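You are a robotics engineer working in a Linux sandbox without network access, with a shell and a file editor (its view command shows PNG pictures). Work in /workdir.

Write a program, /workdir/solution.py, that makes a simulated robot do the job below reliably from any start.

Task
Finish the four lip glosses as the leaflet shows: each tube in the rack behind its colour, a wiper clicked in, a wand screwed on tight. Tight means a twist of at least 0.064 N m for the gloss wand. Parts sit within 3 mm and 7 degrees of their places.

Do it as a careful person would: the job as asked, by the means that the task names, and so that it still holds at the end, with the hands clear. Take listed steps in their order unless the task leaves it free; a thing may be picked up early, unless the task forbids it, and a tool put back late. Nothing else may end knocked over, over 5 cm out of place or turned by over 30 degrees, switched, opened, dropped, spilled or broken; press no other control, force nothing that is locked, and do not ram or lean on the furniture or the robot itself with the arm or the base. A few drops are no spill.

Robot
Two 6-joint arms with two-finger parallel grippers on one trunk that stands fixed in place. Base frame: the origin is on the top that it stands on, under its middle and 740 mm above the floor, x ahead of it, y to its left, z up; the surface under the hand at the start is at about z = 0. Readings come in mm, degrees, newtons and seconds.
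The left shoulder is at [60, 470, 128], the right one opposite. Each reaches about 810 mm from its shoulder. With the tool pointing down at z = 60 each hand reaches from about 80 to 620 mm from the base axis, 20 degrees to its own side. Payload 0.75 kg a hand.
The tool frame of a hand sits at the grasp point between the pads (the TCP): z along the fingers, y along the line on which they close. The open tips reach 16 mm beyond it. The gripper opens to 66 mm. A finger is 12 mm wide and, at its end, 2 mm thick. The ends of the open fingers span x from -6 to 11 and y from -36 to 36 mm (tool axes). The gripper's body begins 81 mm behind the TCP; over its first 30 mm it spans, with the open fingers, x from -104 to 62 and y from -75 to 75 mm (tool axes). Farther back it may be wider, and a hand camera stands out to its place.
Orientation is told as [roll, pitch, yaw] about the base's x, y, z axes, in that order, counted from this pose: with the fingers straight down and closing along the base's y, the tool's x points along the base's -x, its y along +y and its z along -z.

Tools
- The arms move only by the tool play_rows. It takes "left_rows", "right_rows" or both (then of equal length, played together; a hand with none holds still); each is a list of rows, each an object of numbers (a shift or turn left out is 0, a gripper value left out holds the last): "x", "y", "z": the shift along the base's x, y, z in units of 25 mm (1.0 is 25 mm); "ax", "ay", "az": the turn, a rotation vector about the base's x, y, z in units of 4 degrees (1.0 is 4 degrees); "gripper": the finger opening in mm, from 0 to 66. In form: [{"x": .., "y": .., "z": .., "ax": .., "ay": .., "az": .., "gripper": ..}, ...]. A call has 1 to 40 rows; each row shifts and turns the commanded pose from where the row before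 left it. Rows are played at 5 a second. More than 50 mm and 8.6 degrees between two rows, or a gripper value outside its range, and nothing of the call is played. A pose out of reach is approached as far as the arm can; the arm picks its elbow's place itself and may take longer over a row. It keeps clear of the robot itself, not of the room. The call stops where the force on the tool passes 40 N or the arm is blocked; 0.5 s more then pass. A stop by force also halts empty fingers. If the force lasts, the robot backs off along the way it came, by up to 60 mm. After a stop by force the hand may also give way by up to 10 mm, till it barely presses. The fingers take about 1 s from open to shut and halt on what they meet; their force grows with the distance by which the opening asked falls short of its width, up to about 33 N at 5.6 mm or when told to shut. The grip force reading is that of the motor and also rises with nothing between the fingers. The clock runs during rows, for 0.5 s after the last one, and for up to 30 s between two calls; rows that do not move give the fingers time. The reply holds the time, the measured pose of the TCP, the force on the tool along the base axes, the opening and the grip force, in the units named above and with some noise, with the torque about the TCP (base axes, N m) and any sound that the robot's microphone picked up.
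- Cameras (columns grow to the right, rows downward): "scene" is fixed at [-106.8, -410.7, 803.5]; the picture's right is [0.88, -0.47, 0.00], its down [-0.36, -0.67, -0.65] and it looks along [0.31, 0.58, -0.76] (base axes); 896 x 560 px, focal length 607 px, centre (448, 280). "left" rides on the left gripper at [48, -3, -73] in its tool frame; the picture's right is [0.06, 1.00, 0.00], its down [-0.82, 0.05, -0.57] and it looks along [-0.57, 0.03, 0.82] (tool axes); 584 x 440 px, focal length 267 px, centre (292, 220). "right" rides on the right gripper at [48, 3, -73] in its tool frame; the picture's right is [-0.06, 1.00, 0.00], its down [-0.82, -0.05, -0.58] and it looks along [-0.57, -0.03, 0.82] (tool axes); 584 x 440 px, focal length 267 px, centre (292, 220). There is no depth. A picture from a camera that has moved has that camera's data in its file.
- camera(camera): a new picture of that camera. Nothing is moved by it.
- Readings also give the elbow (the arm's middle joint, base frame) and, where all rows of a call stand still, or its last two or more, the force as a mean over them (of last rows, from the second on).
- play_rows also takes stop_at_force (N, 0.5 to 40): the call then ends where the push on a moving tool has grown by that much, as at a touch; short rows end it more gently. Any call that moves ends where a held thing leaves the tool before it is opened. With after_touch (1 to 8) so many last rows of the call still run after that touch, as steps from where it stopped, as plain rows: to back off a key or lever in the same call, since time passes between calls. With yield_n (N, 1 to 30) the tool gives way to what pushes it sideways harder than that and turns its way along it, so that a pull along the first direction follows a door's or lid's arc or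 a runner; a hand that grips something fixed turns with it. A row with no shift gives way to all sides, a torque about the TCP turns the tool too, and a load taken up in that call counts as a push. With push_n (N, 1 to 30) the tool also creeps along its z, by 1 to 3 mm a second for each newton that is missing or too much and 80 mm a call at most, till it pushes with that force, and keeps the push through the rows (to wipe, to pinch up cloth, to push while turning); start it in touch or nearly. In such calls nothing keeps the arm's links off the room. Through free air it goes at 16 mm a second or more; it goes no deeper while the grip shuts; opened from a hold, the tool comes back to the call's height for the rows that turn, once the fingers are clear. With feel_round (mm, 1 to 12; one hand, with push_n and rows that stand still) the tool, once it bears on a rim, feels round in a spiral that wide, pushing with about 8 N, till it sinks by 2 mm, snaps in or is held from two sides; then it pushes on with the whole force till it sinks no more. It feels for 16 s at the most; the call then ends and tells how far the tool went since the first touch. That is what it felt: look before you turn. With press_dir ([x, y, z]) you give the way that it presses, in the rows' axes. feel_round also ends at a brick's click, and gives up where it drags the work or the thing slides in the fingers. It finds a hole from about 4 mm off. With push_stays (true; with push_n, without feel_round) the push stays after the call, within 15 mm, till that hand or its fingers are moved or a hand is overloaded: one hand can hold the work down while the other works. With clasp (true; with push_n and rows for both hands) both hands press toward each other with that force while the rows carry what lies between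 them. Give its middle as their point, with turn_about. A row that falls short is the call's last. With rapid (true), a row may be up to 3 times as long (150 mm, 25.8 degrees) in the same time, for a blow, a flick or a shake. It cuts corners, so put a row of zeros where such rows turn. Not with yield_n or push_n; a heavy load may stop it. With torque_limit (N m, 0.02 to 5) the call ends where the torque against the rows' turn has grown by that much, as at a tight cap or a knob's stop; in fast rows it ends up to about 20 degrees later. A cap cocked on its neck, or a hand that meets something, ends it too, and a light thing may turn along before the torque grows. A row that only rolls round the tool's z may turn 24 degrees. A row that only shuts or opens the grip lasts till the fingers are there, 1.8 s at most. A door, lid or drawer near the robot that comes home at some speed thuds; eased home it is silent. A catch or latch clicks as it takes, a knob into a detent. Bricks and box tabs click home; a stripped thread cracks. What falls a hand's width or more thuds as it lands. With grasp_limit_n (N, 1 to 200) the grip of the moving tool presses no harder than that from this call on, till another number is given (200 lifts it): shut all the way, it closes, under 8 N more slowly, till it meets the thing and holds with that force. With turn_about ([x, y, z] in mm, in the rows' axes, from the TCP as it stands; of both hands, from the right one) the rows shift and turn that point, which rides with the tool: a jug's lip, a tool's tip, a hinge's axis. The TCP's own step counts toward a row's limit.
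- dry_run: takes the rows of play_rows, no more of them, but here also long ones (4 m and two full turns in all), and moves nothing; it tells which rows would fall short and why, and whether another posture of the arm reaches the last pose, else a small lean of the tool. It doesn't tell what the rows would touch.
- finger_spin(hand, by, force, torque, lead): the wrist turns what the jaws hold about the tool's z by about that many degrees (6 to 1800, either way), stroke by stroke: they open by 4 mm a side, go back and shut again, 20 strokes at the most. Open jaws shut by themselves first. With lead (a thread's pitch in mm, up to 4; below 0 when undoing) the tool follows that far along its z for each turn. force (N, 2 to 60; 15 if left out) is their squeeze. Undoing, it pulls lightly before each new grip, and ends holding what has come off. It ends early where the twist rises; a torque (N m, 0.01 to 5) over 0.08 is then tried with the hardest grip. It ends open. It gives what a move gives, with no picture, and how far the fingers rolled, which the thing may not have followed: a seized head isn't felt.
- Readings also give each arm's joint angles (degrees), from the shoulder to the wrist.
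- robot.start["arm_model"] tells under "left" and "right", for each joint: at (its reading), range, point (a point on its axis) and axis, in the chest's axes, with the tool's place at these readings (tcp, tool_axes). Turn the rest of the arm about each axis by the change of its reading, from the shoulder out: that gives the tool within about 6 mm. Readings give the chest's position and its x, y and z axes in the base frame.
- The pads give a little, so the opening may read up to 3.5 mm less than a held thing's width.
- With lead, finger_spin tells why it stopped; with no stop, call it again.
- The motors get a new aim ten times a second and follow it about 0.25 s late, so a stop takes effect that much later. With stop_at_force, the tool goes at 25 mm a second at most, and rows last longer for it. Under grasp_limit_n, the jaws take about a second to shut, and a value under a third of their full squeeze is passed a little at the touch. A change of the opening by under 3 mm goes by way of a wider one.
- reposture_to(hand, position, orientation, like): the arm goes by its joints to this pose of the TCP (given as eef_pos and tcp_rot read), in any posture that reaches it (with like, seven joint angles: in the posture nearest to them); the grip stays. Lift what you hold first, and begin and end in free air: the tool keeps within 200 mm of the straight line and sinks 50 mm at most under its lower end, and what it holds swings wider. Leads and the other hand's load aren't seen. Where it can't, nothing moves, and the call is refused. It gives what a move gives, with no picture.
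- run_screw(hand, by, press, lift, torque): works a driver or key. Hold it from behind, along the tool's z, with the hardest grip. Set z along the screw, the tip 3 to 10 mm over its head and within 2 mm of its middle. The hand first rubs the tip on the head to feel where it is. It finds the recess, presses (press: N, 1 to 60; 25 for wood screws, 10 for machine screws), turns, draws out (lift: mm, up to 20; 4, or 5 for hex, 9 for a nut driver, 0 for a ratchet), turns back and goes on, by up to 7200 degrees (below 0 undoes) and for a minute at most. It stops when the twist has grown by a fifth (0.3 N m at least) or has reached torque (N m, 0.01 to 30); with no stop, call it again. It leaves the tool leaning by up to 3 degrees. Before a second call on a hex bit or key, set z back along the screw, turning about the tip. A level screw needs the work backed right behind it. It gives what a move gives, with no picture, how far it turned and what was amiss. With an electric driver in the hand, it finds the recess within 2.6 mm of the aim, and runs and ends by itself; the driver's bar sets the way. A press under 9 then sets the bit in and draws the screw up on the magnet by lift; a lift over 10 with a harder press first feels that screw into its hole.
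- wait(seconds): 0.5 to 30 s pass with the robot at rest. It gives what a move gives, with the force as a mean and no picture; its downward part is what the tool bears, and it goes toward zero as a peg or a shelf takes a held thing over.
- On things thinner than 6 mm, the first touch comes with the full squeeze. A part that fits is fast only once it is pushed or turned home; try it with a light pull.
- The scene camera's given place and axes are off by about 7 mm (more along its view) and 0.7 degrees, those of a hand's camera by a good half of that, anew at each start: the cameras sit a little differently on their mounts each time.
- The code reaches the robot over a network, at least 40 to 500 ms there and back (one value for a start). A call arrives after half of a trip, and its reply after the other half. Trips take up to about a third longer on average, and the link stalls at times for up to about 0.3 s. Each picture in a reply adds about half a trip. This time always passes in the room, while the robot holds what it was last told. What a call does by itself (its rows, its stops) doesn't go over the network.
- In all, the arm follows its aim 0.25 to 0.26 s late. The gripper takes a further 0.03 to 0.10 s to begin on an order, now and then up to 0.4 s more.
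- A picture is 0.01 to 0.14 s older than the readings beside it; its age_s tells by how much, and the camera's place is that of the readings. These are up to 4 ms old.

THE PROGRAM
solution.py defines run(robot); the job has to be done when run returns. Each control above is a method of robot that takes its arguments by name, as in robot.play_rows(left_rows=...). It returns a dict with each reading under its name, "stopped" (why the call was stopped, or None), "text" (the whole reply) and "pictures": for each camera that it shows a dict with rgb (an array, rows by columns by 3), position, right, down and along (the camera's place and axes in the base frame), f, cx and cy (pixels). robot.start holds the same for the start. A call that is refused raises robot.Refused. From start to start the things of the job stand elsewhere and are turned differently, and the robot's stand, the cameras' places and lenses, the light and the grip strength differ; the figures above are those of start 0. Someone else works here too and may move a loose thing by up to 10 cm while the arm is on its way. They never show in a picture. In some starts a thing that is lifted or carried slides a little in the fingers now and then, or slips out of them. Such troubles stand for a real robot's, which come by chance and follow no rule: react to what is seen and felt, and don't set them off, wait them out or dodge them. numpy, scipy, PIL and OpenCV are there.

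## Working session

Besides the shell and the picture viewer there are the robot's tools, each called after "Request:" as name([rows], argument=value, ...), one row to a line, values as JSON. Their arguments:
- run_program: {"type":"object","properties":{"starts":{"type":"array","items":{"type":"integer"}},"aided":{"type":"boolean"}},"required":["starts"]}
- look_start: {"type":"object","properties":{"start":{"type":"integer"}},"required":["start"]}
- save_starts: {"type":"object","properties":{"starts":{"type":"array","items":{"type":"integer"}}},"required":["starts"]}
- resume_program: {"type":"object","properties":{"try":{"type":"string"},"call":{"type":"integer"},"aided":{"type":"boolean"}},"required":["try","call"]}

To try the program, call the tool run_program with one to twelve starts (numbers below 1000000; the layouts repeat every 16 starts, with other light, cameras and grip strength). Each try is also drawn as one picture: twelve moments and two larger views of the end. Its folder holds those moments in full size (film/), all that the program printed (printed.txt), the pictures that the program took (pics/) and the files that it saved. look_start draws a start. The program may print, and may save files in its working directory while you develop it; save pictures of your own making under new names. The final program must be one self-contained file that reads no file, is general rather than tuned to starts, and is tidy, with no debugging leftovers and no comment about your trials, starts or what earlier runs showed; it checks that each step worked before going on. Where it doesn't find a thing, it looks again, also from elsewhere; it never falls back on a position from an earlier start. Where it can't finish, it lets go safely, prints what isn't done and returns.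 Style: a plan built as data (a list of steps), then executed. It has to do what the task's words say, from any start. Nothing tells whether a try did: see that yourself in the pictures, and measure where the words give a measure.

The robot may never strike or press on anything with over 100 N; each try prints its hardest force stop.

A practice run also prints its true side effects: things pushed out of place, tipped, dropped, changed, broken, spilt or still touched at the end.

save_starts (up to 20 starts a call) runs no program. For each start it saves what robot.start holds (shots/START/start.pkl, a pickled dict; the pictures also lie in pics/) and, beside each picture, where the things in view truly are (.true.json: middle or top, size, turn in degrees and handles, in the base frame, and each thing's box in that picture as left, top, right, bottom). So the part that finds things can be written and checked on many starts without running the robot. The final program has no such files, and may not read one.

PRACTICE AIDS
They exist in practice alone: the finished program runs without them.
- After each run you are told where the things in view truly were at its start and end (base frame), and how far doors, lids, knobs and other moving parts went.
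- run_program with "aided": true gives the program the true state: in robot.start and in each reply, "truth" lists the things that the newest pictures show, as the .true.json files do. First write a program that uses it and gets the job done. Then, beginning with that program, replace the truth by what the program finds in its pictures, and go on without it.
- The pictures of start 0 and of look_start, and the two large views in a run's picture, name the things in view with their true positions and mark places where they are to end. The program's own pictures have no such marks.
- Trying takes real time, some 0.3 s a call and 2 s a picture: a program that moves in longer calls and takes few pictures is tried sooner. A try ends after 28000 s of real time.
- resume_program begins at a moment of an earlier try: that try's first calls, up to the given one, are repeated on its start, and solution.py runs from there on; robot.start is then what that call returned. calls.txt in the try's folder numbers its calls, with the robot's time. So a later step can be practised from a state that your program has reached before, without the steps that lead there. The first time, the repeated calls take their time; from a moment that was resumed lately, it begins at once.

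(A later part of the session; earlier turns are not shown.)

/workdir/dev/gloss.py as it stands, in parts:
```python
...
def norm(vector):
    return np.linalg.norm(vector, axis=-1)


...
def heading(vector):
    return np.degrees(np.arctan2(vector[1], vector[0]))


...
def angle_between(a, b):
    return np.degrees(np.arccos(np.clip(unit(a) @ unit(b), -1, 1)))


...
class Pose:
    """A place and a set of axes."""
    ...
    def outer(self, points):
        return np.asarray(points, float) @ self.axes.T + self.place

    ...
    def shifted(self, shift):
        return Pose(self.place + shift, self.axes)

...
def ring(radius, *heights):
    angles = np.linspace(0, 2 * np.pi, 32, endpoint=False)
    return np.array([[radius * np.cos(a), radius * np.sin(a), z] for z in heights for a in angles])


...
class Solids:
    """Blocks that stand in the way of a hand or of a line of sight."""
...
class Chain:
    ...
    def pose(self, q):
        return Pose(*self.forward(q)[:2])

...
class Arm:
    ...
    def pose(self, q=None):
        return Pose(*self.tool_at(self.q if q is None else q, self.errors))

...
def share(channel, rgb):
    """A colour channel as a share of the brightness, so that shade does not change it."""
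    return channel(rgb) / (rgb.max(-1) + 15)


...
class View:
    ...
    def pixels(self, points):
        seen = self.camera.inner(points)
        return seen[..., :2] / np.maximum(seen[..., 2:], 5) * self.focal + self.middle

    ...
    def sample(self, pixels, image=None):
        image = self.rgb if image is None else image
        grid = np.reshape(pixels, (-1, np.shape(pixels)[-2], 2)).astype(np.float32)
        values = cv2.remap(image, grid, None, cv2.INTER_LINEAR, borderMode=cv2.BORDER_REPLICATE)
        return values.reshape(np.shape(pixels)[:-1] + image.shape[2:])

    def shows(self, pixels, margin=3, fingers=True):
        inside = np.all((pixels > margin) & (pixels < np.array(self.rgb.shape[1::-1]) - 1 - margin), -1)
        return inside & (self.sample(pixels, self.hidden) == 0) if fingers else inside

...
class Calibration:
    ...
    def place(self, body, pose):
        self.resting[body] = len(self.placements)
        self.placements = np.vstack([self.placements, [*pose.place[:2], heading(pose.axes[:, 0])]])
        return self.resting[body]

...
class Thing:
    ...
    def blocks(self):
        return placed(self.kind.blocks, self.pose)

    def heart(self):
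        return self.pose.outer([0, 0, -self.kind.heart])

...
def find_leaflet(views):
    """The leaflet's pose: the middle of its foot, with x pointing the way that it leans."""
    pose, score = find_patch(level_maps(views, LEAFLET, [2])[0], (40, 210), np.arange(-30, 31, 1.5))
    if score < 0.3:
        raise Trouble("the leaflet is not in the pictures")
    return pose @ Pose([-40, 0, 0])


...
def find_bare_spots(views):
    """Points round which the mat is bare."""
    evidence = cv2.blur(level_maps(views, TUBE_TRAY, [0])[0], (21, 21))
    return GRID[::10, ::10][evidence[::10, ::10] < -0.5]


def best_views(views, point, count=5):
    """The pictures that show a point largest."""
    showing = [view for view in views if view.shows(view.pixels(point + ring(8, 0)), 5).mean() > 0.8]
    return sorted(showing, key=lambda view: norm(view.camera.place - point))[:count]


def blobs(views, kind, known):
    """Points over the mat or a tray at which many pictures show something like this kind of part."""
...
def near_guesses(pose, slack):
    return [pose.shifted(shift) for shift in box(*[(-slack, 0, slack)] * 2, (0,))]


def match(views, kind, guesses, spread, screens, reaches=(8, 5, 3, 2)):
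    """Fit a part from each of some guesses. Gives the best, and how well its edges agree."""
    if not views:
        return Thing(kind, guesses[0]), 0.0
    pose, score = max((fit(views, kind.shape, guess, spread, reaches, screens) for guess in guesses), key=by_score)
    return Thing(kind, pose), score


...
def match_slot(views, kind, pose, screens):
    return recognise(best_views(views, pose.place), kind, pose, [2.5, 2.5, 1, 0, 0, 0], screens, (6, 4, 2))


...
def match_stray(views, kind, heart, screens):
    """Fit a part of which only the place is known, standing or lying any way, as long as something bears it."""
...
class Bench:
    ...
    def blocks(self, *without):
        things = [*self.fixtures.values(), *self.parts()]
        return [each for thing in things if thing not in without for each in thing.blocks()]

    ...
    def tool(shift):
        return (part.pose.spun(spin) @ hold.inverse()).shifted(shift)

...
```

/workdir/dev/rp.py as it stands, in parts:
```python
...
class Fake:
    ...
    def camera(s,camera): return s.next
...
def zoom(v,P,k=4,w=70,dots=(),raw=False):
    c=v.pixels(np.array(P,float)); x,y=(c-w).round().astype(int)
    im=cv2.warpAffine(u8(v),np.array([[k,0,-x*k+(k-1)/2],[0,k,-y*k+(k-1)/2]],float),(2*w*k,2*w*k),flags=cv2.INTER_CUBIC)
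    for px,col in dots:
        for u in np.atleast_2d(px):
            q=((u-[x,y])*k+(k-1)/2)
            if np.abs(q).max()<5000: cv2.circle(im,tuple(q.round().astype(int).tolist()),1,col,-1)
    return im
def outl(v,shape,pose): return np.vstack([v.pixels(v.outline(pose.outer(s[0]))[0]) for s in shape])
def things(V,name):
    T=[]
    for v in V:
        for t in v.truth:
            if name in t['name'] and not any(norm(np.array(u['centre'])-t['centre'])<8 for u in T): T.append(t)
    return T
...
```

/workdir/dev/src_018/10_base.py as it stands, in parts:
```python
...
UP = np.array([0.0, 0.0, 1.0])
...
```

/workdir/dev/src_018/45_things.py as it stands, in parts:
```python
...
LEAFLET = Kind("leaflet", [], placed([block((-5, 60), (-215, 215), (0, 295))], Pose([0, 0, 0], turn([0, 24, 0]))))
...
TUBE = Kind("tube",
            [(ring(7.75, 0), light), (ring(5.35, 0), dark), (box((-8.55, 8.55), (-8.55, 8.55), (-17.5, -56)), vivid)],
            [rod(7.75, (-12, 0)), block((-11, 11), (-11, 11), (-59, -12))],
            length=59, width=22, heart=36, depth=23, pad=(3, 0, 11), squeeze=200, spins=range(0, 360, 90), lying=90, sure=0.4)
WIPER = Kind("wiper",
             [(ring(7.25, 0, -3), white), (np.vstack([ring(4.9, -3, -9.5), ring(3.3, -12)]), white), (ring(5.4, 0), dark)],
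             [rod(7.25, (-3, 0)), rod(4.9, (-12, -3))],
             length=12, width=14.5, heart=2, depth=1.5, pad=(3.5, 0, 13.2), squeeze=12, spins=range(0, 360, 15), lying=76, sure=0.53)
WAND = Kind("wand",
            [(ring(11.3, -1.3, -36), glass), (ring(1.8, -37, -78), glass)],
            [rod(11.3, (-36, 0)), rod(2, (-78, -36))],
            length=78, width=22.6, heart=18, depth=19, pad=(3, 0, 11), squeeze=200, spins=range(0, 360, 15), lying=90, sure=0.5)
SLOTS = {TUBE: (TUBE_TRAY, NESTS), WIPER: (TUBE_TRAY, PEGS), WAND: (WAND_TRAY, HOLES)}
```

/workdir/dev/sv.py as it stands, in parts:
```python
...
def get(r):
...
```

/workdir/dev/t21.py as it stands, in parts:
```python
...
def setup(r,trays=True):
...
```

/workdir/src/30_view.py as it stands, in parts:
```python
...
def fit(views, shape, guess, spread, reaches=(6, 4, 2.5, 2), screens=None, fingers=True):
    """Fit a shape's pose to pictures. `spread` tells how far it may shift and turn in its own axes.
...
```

View /tmp/s.png

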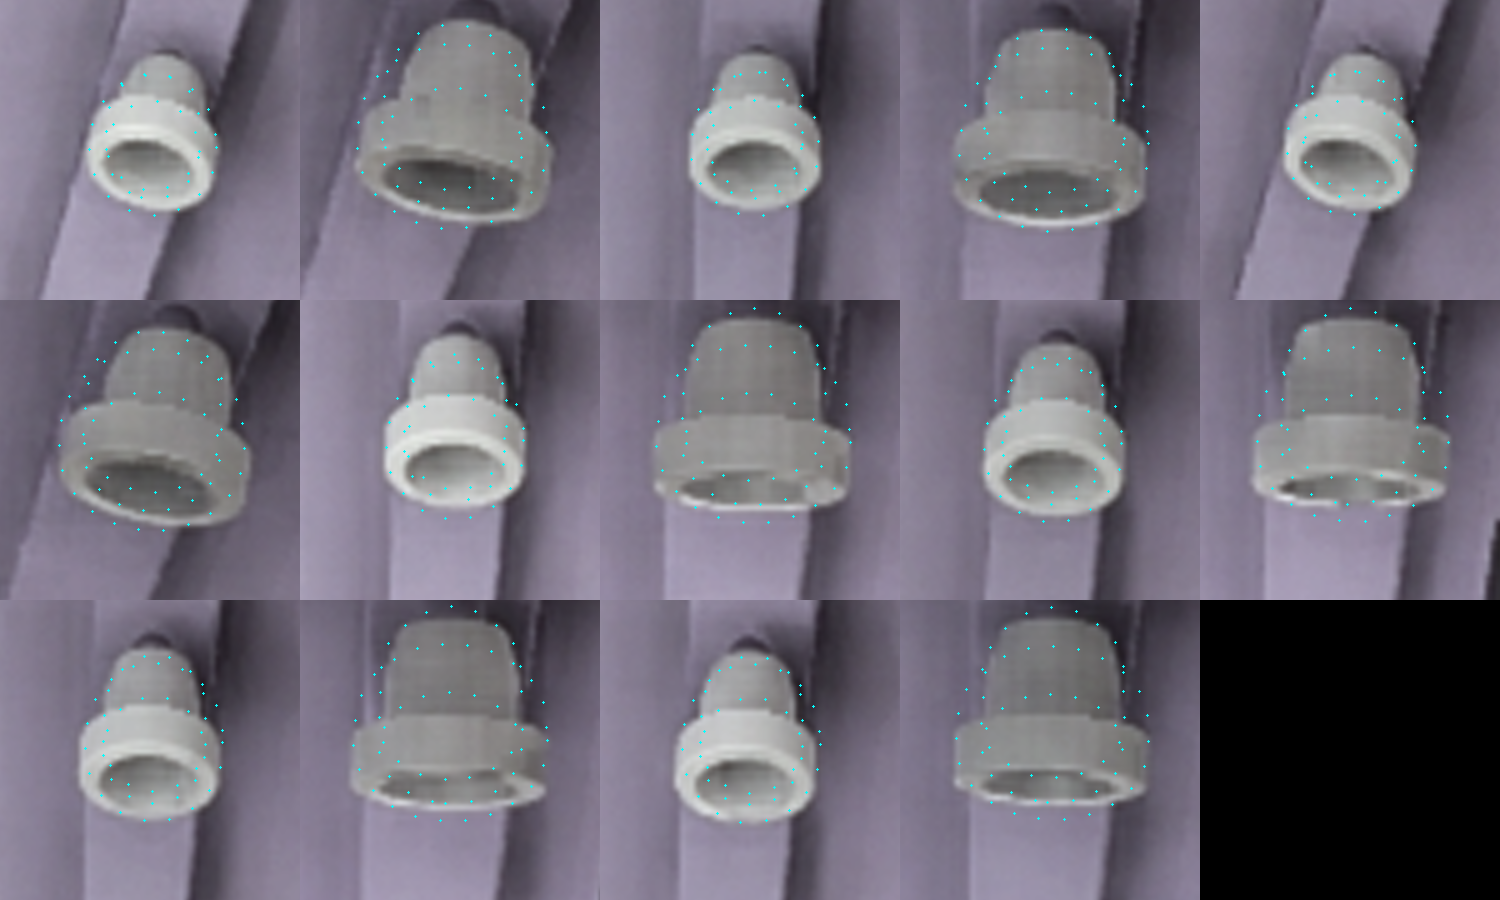

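```bash
cd /workdir/dev; cat t21.py; cat > t22.py <<'E'
from t21 import *
for r in sys.argv[1:]:
    A,V,W,C,fixed=setup(r); L=Thing(LEAFLET,find_leaflet(W))
    screens=Solids([b for t in fixed for b in t.blocks()]+[TABLE]); found=[]
    err=lambda th:min(((th.pose.outer([0,0,-th.kind.length/2])-t['centre'],t['tilt'],t['name']) for t in things(V,th.kind.name) if 'tray' not in t['name']),key=lambda x:norm(x[0]))
    print(r,'bare',len(find_bare_spots(W)))
    for kind in (TUBE,WIPER,WAND):
        tray=[t for t in fixed if t.kind is SLOTS[kind][0]][0]; out=[]
        for s in SLOTS[kind][1]:
            th,sc=match_slot(W,kind,tray.pose@Pose(s),screens); e=err(th); ok=norm(e[0])<11 and e[1]<5
            out.append('%.2f%s'%(sc,'' if ok else ' EMPTY'))
            if ok: found.append(th)
        print('  ',kind.name,' | '.join(out),end='')
    print()
    for kind in (TUBE,WAND,WIPER):
        if sum(t.kind is kind for t in found)==4: continue
        taken=[b for t in found+[fixed[0],L] for b in t.blocks()]+fixed[2].blocks()[1:]
        scr=Solids([b for t in fixed+found for b in t.blocks()]+[TABLE]); false=[]
        for b in blobs(W,kind,taken):
            th,sc=match_stray(W,kind,b,scr); e=err(th)
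            if norm(e[0])>30: false.append(round(sc,2)); continue
            print('     ',kind.name,b.round(),'%.2f'%sc,'tilt %.0f'%angle_between(th.pose.axis,UP),(e[0].round(1),e[1]),end=' ')
            cv=[v for v in V if v.tag not in('survey','rack') and norm(v.camera.place-b)<260 and v.shows(v.pixels(b)[None],20)[0]]
            if len(cv)>1:
                th,sc=match_stray(cv,kind,th.heart(),scr); print('close',len(cv),'%.2f'%sc,'tilt %.0f az %.0f'%(angle_between(th.pose.axis,UP),heading(th.pose.axis)),err(th)[0].round(1),end='')
            print()
        print('      false',kind.name,[float(x) for x in false])
E
(python t22.py 012_start0 012_start1 012_start2 012_start4 > /tmp/a.txt 2>&1 &  python t22.py 012_start7 012_start11 012_start12 012_start14 > /tmp/b.txt 2>&1; wait); cat /tmp/a.txt /tmp/b.txt
```

```text
from t4 import *
import os
def setup(r,trays=True):
    A,V,C,order=calib('012_start'+r); W=[v for v in V if v.tag in('survey','rack')]; n=len(C.placements)-1
    T=find_trays(W); fixed=[]
    for k in (TUBE_TRAY,WAND_TRAY):
        t=things(V,k.name)[0]; c=np.array(t['centre']); p=min(T,key=lambda p:norm(p.place-c)); d=wrap(t['yaw']-heading(p.axes[:,0]),90); fixed.append(Thing(k,p@Pose([0,0,0],about_z(t['yaw']-heading(p.axes[:,0])-d))))
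    rk=lambda:Pose([*C.placements[n,:2],0],about_z(C.placements[n,2]))
    if trays:
      for t in fixed: C.see_outline(W,t,Solids([b for u in fixed for b in u.blocks()[1:]]+Thing(RACK,rk()).blocks()))
    for v in V: v.aim()
    return A,V,W,C,[Thing(RACK,rk())]+fixed
if __name__=='__main__':
 for r in sys.argv[1:]:
  for tr in (0,1):
    A,V,W,C,fixed=setup(r,tr); screens=Solids([b for t in fixed for b in t.blocks()]); out=[]
    for kind in (TUBE,WIPER,WAND):
        tray=[t for t in fixed if t.kind is SLOTS[kind][0]][0]; TT=[t for t in things(V,kind.name) if 'tray' not in t['name']]; S=[];E=[];Z=[]
        for s in SLOTS[kind][1]:
            g=tray.pose@Pose(s); vs=best_views(W,g.place); p,sc=fit(vs,kind.shape,g,[2,2,3,3,3,2*(kind is TUBE)],(5,3,2),screens)
            e=min((p.outer([0,0,-kind.length/2])-t['centre'] for t in TT),key=norm)
            if norm(e)<9 and sc>.3:
                S.append(sc);E.append(e)
                cv=[v for v in V if v.tag not in('survey','rack') and norm(v.camera.place-p.place)<230 and v.shows(v.pixels(p.place)[None])[0]]
                if len(cv)>1: Z.append(fit(cv,kind.shape,p,[3,3,5,3,3,0],(6,4,3,2),screens)[0].place[2]-s[2])
        out.append('%s %.2f %s %s'%(kind.name,np.mean(S),np.mean(E,0).round(1),np.round(np.mean(Z),1) if Z else ''))
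    print(r,tr,'%.0f'%C.cost,[len(x) for x in C.rows.values()],' | '.join(out))
Traceback (most recent call last):
  File "/workdir/dev/t22.py", line 3, in <module>
    A,V,W,C,fixed=setup(r); L=Thing(LEAFLET,find_leaflet(W))
                  ~~~~~^^^
  File "/workdir/dev/t21.py", line 4, in setup
    A,V,C,order=calib('012_start'+r); W=[v for v in V if v.tag in('survey','rack')]; n=len(C.placements)-1
                ~~~~~^^^^^^^^^^^^^^^
  File "/workdir/dev/t2.py", line 4, in calib
    A,V,D=views(r); C=Calibration(list(A.values())); order=None
          ~~~~~^^^
  File "/workdir/dev/rp.py", line 14, in views
    D=load(r); F=Fake(D); A={h:Arm(F,h) for h in('left','right')}; V=[]; tags={n[0]:n[3] for n in D['notes'] if n[1]=='view'}
  File "/workdir/dev/rp.py", line 7, in load
    def load(r): return pickle.load(open(path(r)+'/rec.pkl','rb'))
                                    ~~~~^^^^^^^^^^^^^^^^^^^^^^^^^
FileNotFoundError: [Errno 2] No such file or directory: '/workdir/runs/012_start012_start0/rec.pkl'
Traceback (most recent call last):
  File "/workdir/dev/t22.py", line 3, in <module>
    A,V,W,C,fixed=setup(r); L=Thing(LEAFLET,find_leaflet(W))
                  ~~~~~^^^
  File "/workdir/dev/t21.py", line 4, in setup
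    A,V,C,order=calib('012_start'+r); W=[v for v in V if v.tag in('survey','rack')]; n=len(C.placements)-1
                ~~~~~^^^^^^^^^^^^^^^
  File "/workdir/dev/t2.py", line 4, in calib
    A,V,D=views(r); C=Calibration(list(A.values())); order=None
          ~~~~~^^^
  File "/workdir/dev/rp.py", line 14, in views
    D=load(r); F=Fake(D); A={h:Arm(F,h) for h in('left','right')}; V=[]; tags={n[0]:n[3] for n in D['notes'] if n[1]=='view'}
  File "/workdir/dev/rp.py", line 7, in load
    def load(r): return pickle.load(open(path(r)+'/rec.pkl','rb'))
                                    ~~~~^^^^^^^^^^^^^^^^^^^^^^^^^
FileNotFoundError: [Errno 2] No such file or directory: '/workdir/runs/012_start012_start7/rec.pkl'
```

```bash
cd /workdir/dev; export OMP_NUM_THREADS=1; (python t22.py 0 1 2 4 > /tmp/a.txt 2>&1 &  python t22.py 7 11 12 14 > /tmp/b.txt 2>&1; wait); cat /tmp/a.txt /tmp/b.txt
```

```text
0 bare 194
   tube 0.38 | 0.59 | 0.63 | 0.67   wiper 0.77 | 0.82 | 0.87 | 0.89   wand 0.06 EMPTY | 0.79 | 0.78 | 0.06 EMPTY
      wand [ 246. -261.   13.] 0.80 tilt 92 (array([-9.5, -1.9, -2. ]), 92) close 3 0.79 tilt 89 az 173 [-9.2 -1.6 -1. ]
      wand [ 232. -257.   29.] 0.72 tilt 87 (array([-9.7, -1.6, -3.1]), 92) close 3 0.78 tilt 89 az 173 [-9.2 -1.6 -1. ]
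      wand [270. -30.  69.] 0.84 tilt 4 (array([-6. , -1.4, -0.2]), 3) close 3 0.85 tilt 4 az -83 [-5.8 -1.6  0.1]
      wand [271. -23.  44.] 0.26 tilt 81 (array([-10.4, -12.3,   9.4]), 3) close 2 0.49 tilt 14 az -85 [-6.1  4.6  0.8]
      wand [ 241. -247.   51.] 0.24 tilt 85 (array([-8.5,  9.3, 18. ]), 92) close 3 0.22 tilt 79 az 156 [-5.  -0.2 12.5]
      false wand [0.15]
1 bare 209
   tube 0.66 | 0.62 | 0.70 | 0.68   wiper 0.26 EMPTY | 0.71 | 0.79 | 0.25 EMPTY   wand 0.00 EMPTY | 0.83 | 0.74 | 0.78
      wand [148. -28.  12.] 0.77 tilt 93 (array([ 0.3, -0.7, -1.5]), 90) close 2 0.80 tilt 86 az -176 [ 0.6 -0.1 -1.3]
      wand [129. -35.  13.] 0.78 tilt 93 (array([ 0.3, -0.7, -1.5]), 90) close 2 0.80 tilt 86 az -176 [ 0.6 -0.1 -1.3]
      wand [140. -18.  36.] 0.28 tilt 93 (array([ 1.9, 11.1, 22.3]), 90) close 2 0.28 tilt 83 az -59 [-37.2  35.9  26. ]
      false wand [0.02, 0.26, 0.12]
      wiper [183. 251.  16.] 0.86 tilt 2 (array([ 4.8, -0.9, -0.7]), 0) close 7 0.88 tilt 3 az -89 [ 4.5 -0.2 -0.1]
      wiper [199. 415.  12.] 0.73 tilt 85 (array([ 7.7, -1. , -2. ]), 72) close 4 0.64 tilt 72 az 173 [ 5.9 -0.3  1.2]
      false wiper [0.46, 0.51, 0.39, 0.08]
2 bare 228
   tube 0.62 | 0.56 | 0.67 | 0.67   wiper 0.81 | 0.77 | 0.80 | 0.80   wand 0.77 | 0.77 | 0.77 | 0.04 EMPTY
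      wand [ 255. -362.   63.] 0.82 tilt 7 (array([-4.9, -1.3,  0. ]), 7) 
      wand [ 254. -363.   88.] 0.82 tilt 7 (array([-4.9, -1.3,  0. ]), 7) 
      wand [ 249. -342.   75.] 0.19 tilt 25 (array([-3.8, 19.8,  3.2]), 7) 
      wand [ 256. -365.   37.] 0.84 tilt 8 (array([-5.1, -1.2, -0.3]), 7) 
      false wand [0.03, 0.06]
4 bare 185
   tube 0.57 | 0.50 | 0.53 | 0.57   wiper 0.64 | 0.69 | 0.71 | 0.75   wand 0.01 EMPTY | 0.79 | 0.66 | 0.66
      wand [302. -80.  15.] 0.74 tilt 89 (array([ 0. ,  2.5, -2.8]), 90) close 3 0.87 tilt 90 az 32 [ 0.6  3.1 -0.8]
      wand [321. -64.  16.] 0.74 tilt 89 (array([ 0. ,  2.5, -2.7]), 90) close 3 0.87 tilt 90 az 32 [ 0.6  3.1 -0.8]
      wand [307. -65.  36.] 0.37 tilt 90 (array([-3.1,  7.9, 22.9]), 90) close 4 0.22 tilt 83 az -55 [ 4.4 36.1  8.7]
      wand [292. -64.  20.] 0.35 tilt 9 (array([  4.9,  17.2, -13.8]), 90) close 3 0.38 tilt 70 az -8 [-1.4 21.4  1.3]
      false wand [0.14, 0.17]
7 bare 234
   tube 0.62 | 0.56 | 0.65 | 0.63   wiper 0.32 EMPTY | 0.73 | 0.77 | 0.81   wand 0.84 | 0.09 EMPTY | 0.83 | 0.82
      wand [ 241. -241.   14.] 0.86 tilt 91 (array([-1.9,  0.8, -1.9]), 90) close 5 0.87 tilt 90 az 177 [-2.   1.1 -1. ]
      wand [ 220. -239.   14.] 0.86 tilt 91 (array([-1.9,  0.8, -1.9]), 90) close 4 0.87 tilt 90 az 177 [-2.   1.1 -1. ]
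      false wand [0.37, 0.1, 0.04, 0.05]
      wiper [237. 412.  16.] 0.82 tilt 77 (array([ 3.1,  4.2, -3.9]), 78) close 4 0.61 tilt 72 az 97 [ 2.3  2.1 -1.4]
      wiper [256. 223.   7.] 0.39 tilt 70 (array([  6.6,   0.4, -16.9]), 0) close 2 0.21 tilt 176 az 41 [ 2.4  2.3 -2.5]
      false wiper [0.55, 0.43, 0.01, 0.44]
11 bare 223
   tube 0.69 | 0.63 | 0.69 | 0.74   wiper 0.40 EMPTY | 0.89 | 0.88 | 0.89   wand 0.85 | 0.81 | 0.81 | 0.04 EMPTY
      wand [ 203. -378.   14.] 0.80 tilt 91 (array([ 1.3, -0.6, -1.3]), 91) close 3 0.81 tilt 89 az -169 [ 1.  -0.8  0.5]
      wand [ 210. -363.   30.] 0.48 tilt 74 (array([-0.1,  7.3,  7.3]), 91) close 3 0.25 tilt 79 az -161 [-6.5 11.5  5.1]
      false wand [0.01, 0.02, 0.02, 0.01]
      wiper [232. 361.  13.] 0.86 tilt 4 (array([ 1.7,  0.2, -0.7]), 0) close 4 0.91 tilt 0 az 35 [ 1.3 -0.3 -0.6]
      wiper [257. 174.   9.] 0.50 tilt 172 (array([  2.2, -10.6,  -2.6]), 0) close 2 0.40 tilt 59 az 43 [  2.2 -15.4 -13.6]
      false wiper [0.64, 0.39, 0.51, 0.48]
12 bare 234
   tube 0.55 | 0.63 | 0.55 | 0.50   wiper 0.58 | 0.25 EMPTY | 0.73 | 0.79   wand 0.81 | 0.78 | 0.77 | 0.76
      wiper [230. 281.  12.] 0.71 tilt 28 (array([-4.8, -0.2, -1.6]), 11) close 6 0.90 tilt 14 az 3 [-3.7  0.8 -0.2]
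      false wiper [0.47, 0.48, 0.45, 0.49, 0.27]
14 bare 220
   tube 0.47 | 0.56 | 0.66 | 0.71   wiper 0.67 | 0.78 | 0.80 | 0.81   wand 0.77 | 0.73 | 0.75 | 0.16 EMPTY
      wand [ 277. -366.   65.] 0.77 tilt 8 (array([ 2.1, -1. , -0.7]), 11) close 4 0.74 tilt 11 az 87 [ 2.6 -2.2 -0.2]
      wand [ 279. -372.   40.] 0.75 tilt 8 (array([ 1.6, -0.6, -0.6]), 11) close 4 0.74 tilt 11 az 87 [ 2.6 -2.2 -0.2]
      false wand [0.27, 0.16, 0.31, 0.02]
```

```bash
cd /workdir/dev; cat > t45.py <<'E'
from t21 import *
ims=[]
for r,b in (('1',(199,415,12)),('7',(237,412,14))):
    A,V,W,C,fixed=setup(r); b=np.array(b,float); scr=Solids([b for t in fixed for b in t.blocks()]+[TABLE])
    th,sc=match_stray(W,WIPER,b,scr)
    cv=[v for v in V if v.tag not in('survey','rack') and norm(v.camera.place-b)<260 and v.shows(v.pixels(b)[None],20)[0]]
    th,sc=match_stray(cv,WIPER,th.heart(),scr); print(sc,th.pose.place,th.pose.axis,fit(cv,WIPER.shape,th.pose,[1,1,1,3,3,0],(3,2),scr)[1])
    for v in best_views(cv,b)[:4]:
        p,s=fit([v],WIPER.shape,th.pose,[1,1,1,0,0,0],(4,3,2),scr); print('  ',round(s,2),p.place-th.pose.place,norm(v.camera.place-b).round())
        ims.append(zoom(v,th.pose.place,6,28,[(outl(v,WIPER.shape,th.pose),(0,255,255))]))
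while len(ims)%4: ims.append(0*ims[0])
cv2.imwrite('/tmp/s.png',np.vstack([np.hstack(ims[i:i+4]) for i in range(0,len(ims),4)])[...,::-1])
E
python t45.py
```

```text
0.6326159709970266 [193.18 414.35  14.03] [-0.94  0.12  0.31] 0.625351464366629
   0.64 [ 0.03 -0.2  -0.22] 171.0
   0.7 [-0.24  0.21 -0.08] 176.0
   0.71 [ 0.12  0.41 -0.25] 179.0
   0.64 [ 0.08 -0.18 -0.22] 203.0
0.6147198834663076 [237.59 417.79  12.42] [-0.12  0.95  0.3 ] 0.6125620051760128
   0.76 [ 0.19  0.35 -0.31] 169.0
   0.62 [-0.26 -0.23 -0.24] 178.0
   0.5 [ 0.49 -0.7  -0.58] 181.0
   0.76 [ 0.21  0.09 -0.11] 224.0
```

View /tmp/s.png

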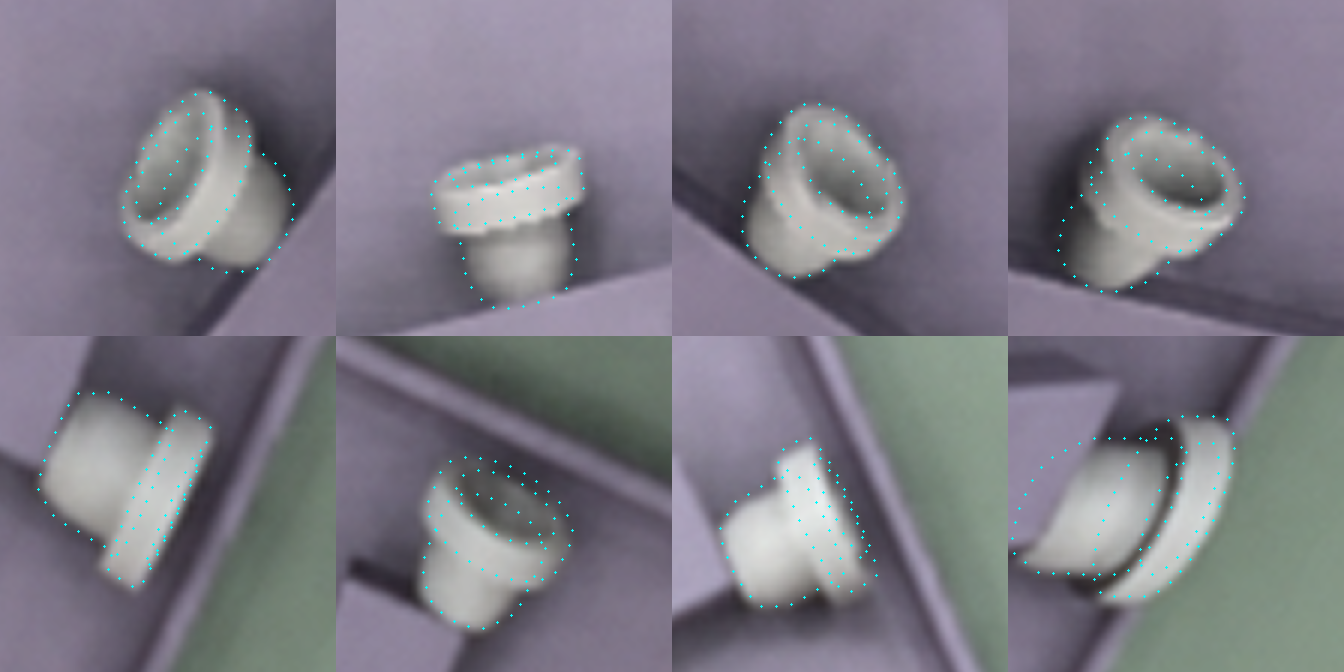

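```bash
cd /workdir/dev; cat > t46.py <<'E'
from t21 import *
ims=[]
for r in sys.argv[1:]:
    A,V,W,C,fixed=setup(r); L=Thing(LEAFLET,find_leaflet(W))
    screens=Solids([b for t in fixed for b in t.blocks()]+[TABLE]); found=[]
    err=lambda th:min(((th.pose.outer([0,0,-th.kind.length/2])-t['centre'],t['tilt'],t['name']) for t in things(V,th.kind.name) if 'tray' not in t['name']),key=lambda x:norm(x[0]))
    for kind in (TUBE,WIPER,WAND):
        tray=[t for t in fixed if t.kind is SLOTS[kind][0]][0]
        for s in SLOTS[kind][1]:
            th,sc=match_slot(W,kind,tray.pose@Pose(s),screens)
            if sc>kind.sure-.1: found.append(th)
    kind=WIPER
    taken=[b for t in found+[fixed[0],L] for b in t.blocks()]+fixed[2].blocks()[1:]
    scr=Solids([b for t in fixed+found for b in t.blocks()]+[TABLE])
    for th,sc in [match_stray(W,kind,b,scr) for b in blobs(W,kind,taken)]+[(t,1) for t in found if t.kind is WIPER][:1]:
        e=err(th); vs=best_views(W,th.heart())
        if sc<.35: continue
        P=th.pose.outer(ring(3,-2,-5,-8)[::4]); rgb=np.vstack([v.sample(v.pixels(P)) for v in vs]); n=np.ptp(rgb,axis=1)/rgb.max(1)
        print(r,len(ims),'TRUE ' if norm(e[0])<11 else 'false','%.2f'%sc,th.heart().round(),'rgb',np.median(rgb,0).round(),'neutral',np.percentile(n,[25,50,75]),'green',np.percentile(share(green,rgb),[25,50,75]))
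        ims.append(zoom(vs[0],th.pose.place,4,24,[(outl(vs[0],WIPER.shape,th.pose),(0,255,255))]))
while len(ims)%8: ims.append(0*ims[0])
cv2.imwrite('/tmp/s.png',np.vstack([np.hstack(ims[i:i+8]) for i in range(0,len(ims),8)])[...,::-1])
E
python t46.py 1 7 11 12
```

```text
1 0 false 0.46 [134. -28.  19.] rgb [161. 125. 118.] neutral [0.09 0.25 0.37] green [-0.08 -0.05 -0.01]
1 1 TRUE  0.86 [179. 252.  14.] rgb [114. 114. 112.] neutral [0.01 0.02 0.03] green [-0.    0.    0.01]
1 2 false 0.51 [296. 249.   6.] rgb [117. 108. 126.] neutral [0.13 0.14 0.15] green [-0.1  -0.1  -0.09]
1 3 false 0.39 [190. -27.  11.] rgb [ 90. 101.  90.] neutral [0.06 0.09 0.11] green [-0.    0.08  0.09]
1 4 TRUE  0.73 [197. 415.   9.] rgb [129. 128. 126.] neutral [0.02 0.03 0.03] green [-0.01 -0.    0.  ]
1 5 TRUE  1.00 [209. 378.  24.] rgb [106. 103. 105.] neutral [0.02 0.03 0.05] green [-0.02 -0.01  0.  ]
7 6 false 0.55 [ 226. -238.   16.] rgb [130.  90.  80.] neutral [0.31 0.37 0.39] green [-0.11 -0.1  -0.08]
7 7 TRUE  0.82 [239. 418.   9.] rgb [154. 154. 155.] neutral [0.01 0.01 0.05] green [-0.03 -0.    0.  ]
7 8 false 0.43 [355. 206.   6.] rgb [108. 100. 118.] neutral [0.15 0.15 0.16] green [-0.1  -0.1  -0.09]
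7 9 false 0.44 [348. 192.  12.] rgb [113. 107. 120.] neutral [0.11 0.12 0.15] green [-0.09 -0.08  0.06]
7 10 false 0.39 [256. 223.   5.] rgb [117. 110. 128.] neutral [0.04 0.13 0.15] green [-0.09 -0.08 -0.02]
7 11 TRUE  1.00 [243. 333.  24.] rgb [115. 111. 111.] neutral [0.01 0.03 0.05] green [-0.02 -0.01  0.  ]
11 12 false 0.64 [ 193. -381.   11.] rgb [138.  98.  88.] neutral [0.28 0.34 0.38] green [-0.12 -0.09 -0.07]
11 13 TRUE  0.86 [227. 360.  14.] rgb [87. 87. 87.] neutral [0.01 0.02 0.04] green [-0.02 -0.    0.  ]
11 14 false 0.39 [358. 169.   8.] rgb [116. 106. 123.] neutral [0.14 0.14 0.15] green [-0.1 -0.1 -0.1]
11 15 false 0.51 [ 245. -367.   12.] rgb [107. 109. 105.] neutral [0.02 0.03 0.07] green [-0.01 -0.    0.05]
11 16 false 0.50 [255. 169.  14.] rgb [126. 118. 137.] neutral [0.13 0.13 0.14] green [-0.09 -0.09 -0.08]
11 17 false 0.48 [353. 155.   9.] rgb [108. 100. 118.] neutral [0.15 0.15 0.16] green [-0.1  -0.1  -0.09]
11 18 TRUE  1.00 [248. 288.  24.] rgb [102. 100. 101.] neutral [0.01 0.02 0.05] green [-0.01 -0.    0.  ]
12 19 false 0.47 [320. 166.   4.] rgb [111.  99. 113.] neutral [0.12 0.12 0.13] green [-0.1  -0.1  -0.09]
12 20 TRUE  0.71 [230. 282.  14.] rgb [89. 88. 85.] neutral [0.03 0.05 0.08] green [0.   0.01 0.01]
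12 21 false 0.48 [390. 275.   1.] rgb [155. 152. 168.] neutral [0.08 0.11 0.12] green [-0.08 -0.06 -0.03]
12 22 false 0.45 [387. 343.   3.] rgb [183. 181. 194.] neutral [0.05 0.08 0.11] green [-0.06 -0.03 -0.01]
12 23 false 0.49 [391. 217.   9.] rgb [189. 173. 191.] neutral [0.08 0.1  0.12] green [-0.09 -0.07 -0.06]
12 24 TRUE  1.00 [212. 356.  23.] rgb [101.  95.  93.] neutral [0.03 0.04 0.07] green [-0.02  0.    0.01]
```

View /tmp/s.png

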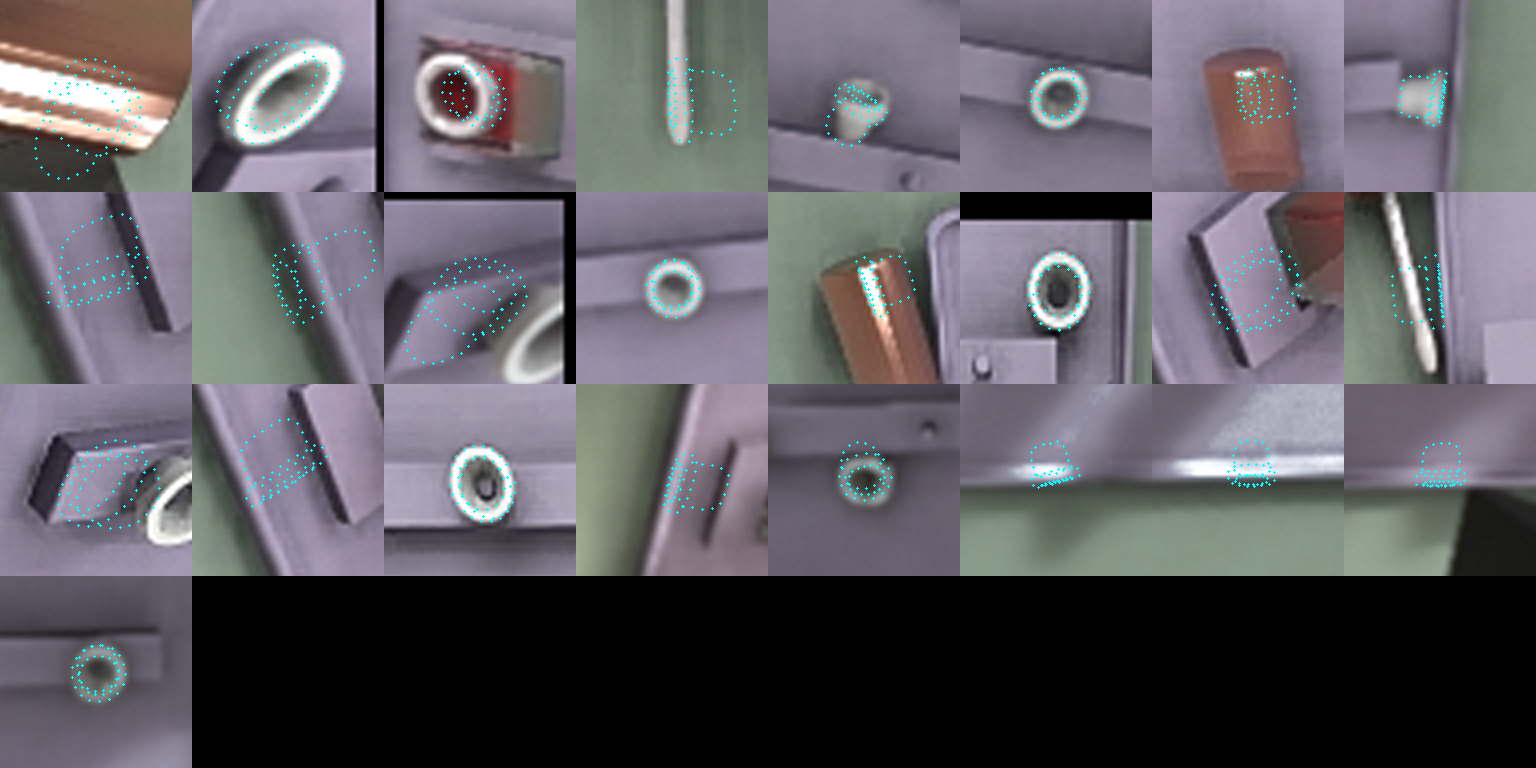

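```bash
cd /workdir/dev; cat > t47.py <<'E'
from sv import *
S=collections.defaultdict(list)
def tr(v,name,c):
    T=[t for t in v.truth if name in t['name'] and 'tray' not in t['name']]
    if not T: return None
    t=min(T,key=lambda t:norm(np.array(t['centre'])-c)); return t if norm(np.array(t['centre'])-c)<16 else None
def neu(v,p):
    out=[]
    for P in (ring(3,-2,-5,-8)[::4],ring(2.5,-1,-2.5,-4)[::4],np.outer(np.linspace(0,7,9),-UP)):
        rgb=v.sample(v.pixels(p.outer(P))); out.append(np.mean(np.ptp(rgb,axis=1)/rgb.max(1)<.085))
    return out
for r in sys.argv[1:]:
    V,D=get(r); n0=[n for n in D['notes'] if n[1]=='bench'][0]
    for i,v in V.items():
        if i<n0[0]: continue
        for K in (TUBE,WIPER):
            M=[m for m in v.matches if m[0] is K]
            if not M: continue
            k,p,s=max(M,key=lambda m:m[2]); t=tr(v,K.name,p.outer([0,0,-K.length/2]))
            if t is None or v.width<24 and norm(Thing(K,p).heart()-v.tool.place)<40: continue
            if K is WIPER: S['seat' if p.place[2]>55 else 'tray',r].append(neu(v,match([v],K,[p],[2,2,.6,0,0,0],None)[0].pose))
            elif v.width<16: S['neck',r].append(neu(v,match([v],WIPER,near_guesses(p.shifted(UP*4.5),2.5),[2.5,2.5,.6,0,0,0],None)[0].pose))
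for k in sorted(S): print(k,len(S[k]),np.percentile(S[k],[0,25,50,75,100],axis=0).T.round(2).tolist())
E
python t47.py 018_start2 018_start4 018_start9 018_start15
```

```text
('neck', '018_start15') 8 [[0.0, 0.0, 0.02, 0.04, 0.12], [0.0, 0.0, 0.0, 0.0, 0.04], [0.0, 0.0, 0.0, 0.0, 0.0]]
('neck', '018_start2') 28 [[0.0, 0.0, 0.0, 0.0, 0.0], [0.0, 0.0, 0.0, 0.0, 0.0], [0.0, 0.0, 0.0, 0.0, 0.0]]
('neck', '018_start4') 20 [[0.0, 0.0, 0.0, 0.01, 0.08], [0.0, 0.0, 0.0, 0.0, 0.0], [0.0, 0.0, 0.0, 0.0, 0.0]]
('neck', '018_start9') 9 [[0.0, 0.0, 0.08, 0.12, 0.33], [0.0, 0.0, 0.0, 0.0, 0.04], [0.0, 0.0, 0.0, 0.0, 0.0]]
('seat', '018_start15') 7 [[0.08, 0.15, 0.17, 0.29, 0.54], [0.0, 0.06, 0.17, 0.23, 0.33], [0.0, 0.0, 0.0, 0.17, 0.44]]
('seat', '018_start2') 9 [[0.71, 0.83, 0.92, 0.92, 1.0], [0.46, 0.58, 0.62, 0.67, 0.83], [0.0, 0.22, 0.33, 0.33, 0.44]]
('seat', '018_start4') 9 [[0.62, 0.71, 0.71, 0.92, 0.96], [0.54, 0.54, 0.62, 0.67, 0.88], [0.22, 0.33, 0.44, 0.56, 0.89]]
('seat', '018_start9') 5 [[0.67, 0.67, 0.71, 0.75, 0.83], [0.38, 0.42, 0.42, 0.5, 0.5], [0.0, 0.0, 0.22, 0.33, 0.44]]
('tray', '018_start15') 8 [[0.54, 0.66, 0.77, 0.8, 0.92], [0.33, 0.43, 0.5, 0.58, 0.71], [0.0, 0.11, 0.11, 0.25, 0.33]]
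('tray', '018_start2') 14 [[0.79, 0.83, 0.94, 1.0, 1.0], [0.58, 0.62, 0.69, 0.82, 0.83], [0.0, 0.0, 0.0, 0.11, 0.33]]
('tray', '018_start4') 12 [[0.83, 0.92, 0.98, 1.0, 1.0], [0.79, 0.82, 0.88, 0.88, 0.96], [0.0, 0.19, 0.22, 0.33, 0.44]]
('tray', '018_start9') 20 [[0.79, 1.0, 1.0, 1.0, 1.0], [0.54, 0.9, 1.0, 1.0, 1.0], [0.0, 0.78, 1.0, 1.0, 1.0]]
```

```bash
cd /workdir/dev; sed -i 's/^    for P in (ring.*/    for P in (ring(3,-2,-5,-8)[::4],ring(3.5,0,-2,-4)[::4]):/; s/out.append(np.mean(np.ptp(rgb,axis=1)\/rgb.max(1)<.085))/out+=[np.median(np.ptp(rgb,axis=1)\/(rgb.max(1)+15)),np.median(np.abs(share(green,rgb))),np.median(rgb[:,1])]/; s/\[0,25,50,75,100\]/[0,50,100]/' t47.py; python t47.py 018_start2 018_start4 018_start9 018_start15
```

```text
('neck', '018_start15') 8 [[0.14, 0.35, 0.65], [0.08, 0.26, 0.39], [1.07, 11.69, 43.27], [0.15, 0.23, 0.63], [0.08, 0.14, 0.31], [1.25, 23.42, 42.17]]
('neck', '018_start2') 28 [[0.38, 0.45, 0.63], [0.11, 0.37, 0.39], [12.43, 18.96, 36.81], [0.38, 0.45, 0.63], [0.11, 0.37, 0.39], [11.92, 17.89, 37.23]]
('neck', '018_start4') 20 [[0.38, 0.63, 0.67], [0.1, 0.33, 0.4], [6.67, 13.45, 32.65], [0.31, 0.62, 0.63], [0.11, 0.32, 0.33], [11.02, 14.24, 33.31]]
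('neck', '018_start9') 9 [[0.18, 0.61, 0.67], [0.1, 0.26, 0.33], [2.81, 16.24, 34.39], [0.15, 0.36, 0.64], [0.1, 0.15, 0.27], [7.58, 22.31, 35.06]]
('seat', '018_start15') 7 [[0.07, 0.11, 0.15], [0.0, 0.01, 0.01], [56.81, 73.19, 87.32], [0.07, 0.11, 0.14], [0.0, 0.01, 0.01], [66.49, 81.24, 100.89]]
('seat', '018_start2') 9 [[0.02, 0.03, 0.04], [0.01, 0.01, 0.02], [66.34, 70.67, 78.32], [0.02, 0.03, 0.04], [0.0, 0.01, 0.02], [78.5, 86.06, 94.55]]
('seat', '018_start4') 9 [[0.03, 0.05, 0.05], [0.0, 0.01, 0.02], [72.38, 78.19, 104.81], [0.03, 0.04, 0.04], [0.01, 0.01, 0.02], [82.36, 86.96, 96.22]]
('seat', '018_start9') 5 [[0.03, 0.05, 0.05], [0.01, 0.01, 0.01], [67.53, 74.5, 76.76], [0.03, 0.04, 0.05], [0.01, 0.01, 0.02], [75.9, 80.98, 86.95]]
('tray', '018_start15') 8 [[0.03, 0.04, 0.07], [0.01, 0.01, 0.02], [46.4, 67.59, 90.09], [0.04, 0.04, 0.08], [0.0, 0.01, 0.01], [52.09, 75.73, 104.41]]
('tray', '018_start2') 14 [[0.02, 0.02, 0.04], [0.01, 0.01, 0.03], [39.3, 59.94, 82.85], [0.01, 0.02, 0.03], [0.0, 0.01, 0.02], [42.81, 68.97, 97.65]]
('tray', '018_start4') 12 [[0.03, 0.03, 0.04], [0.01, 0.01, 0.01], [50.47, 69.58, 85.1], [0.03, 0.03, 0.04], [0.01, 0.01, 0.01], [51.5, 77.36, 99.22]]
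('tray', '018_start9') 20 [[0.01, 0.01, 0.04], [0.0, 0.01, 0.01], [51.53, 115.4, 174.8], [0.01, 0.01, 0.03], [0.0, 0.01, 0.01], [50.94, 118.43, 155.9]]
```

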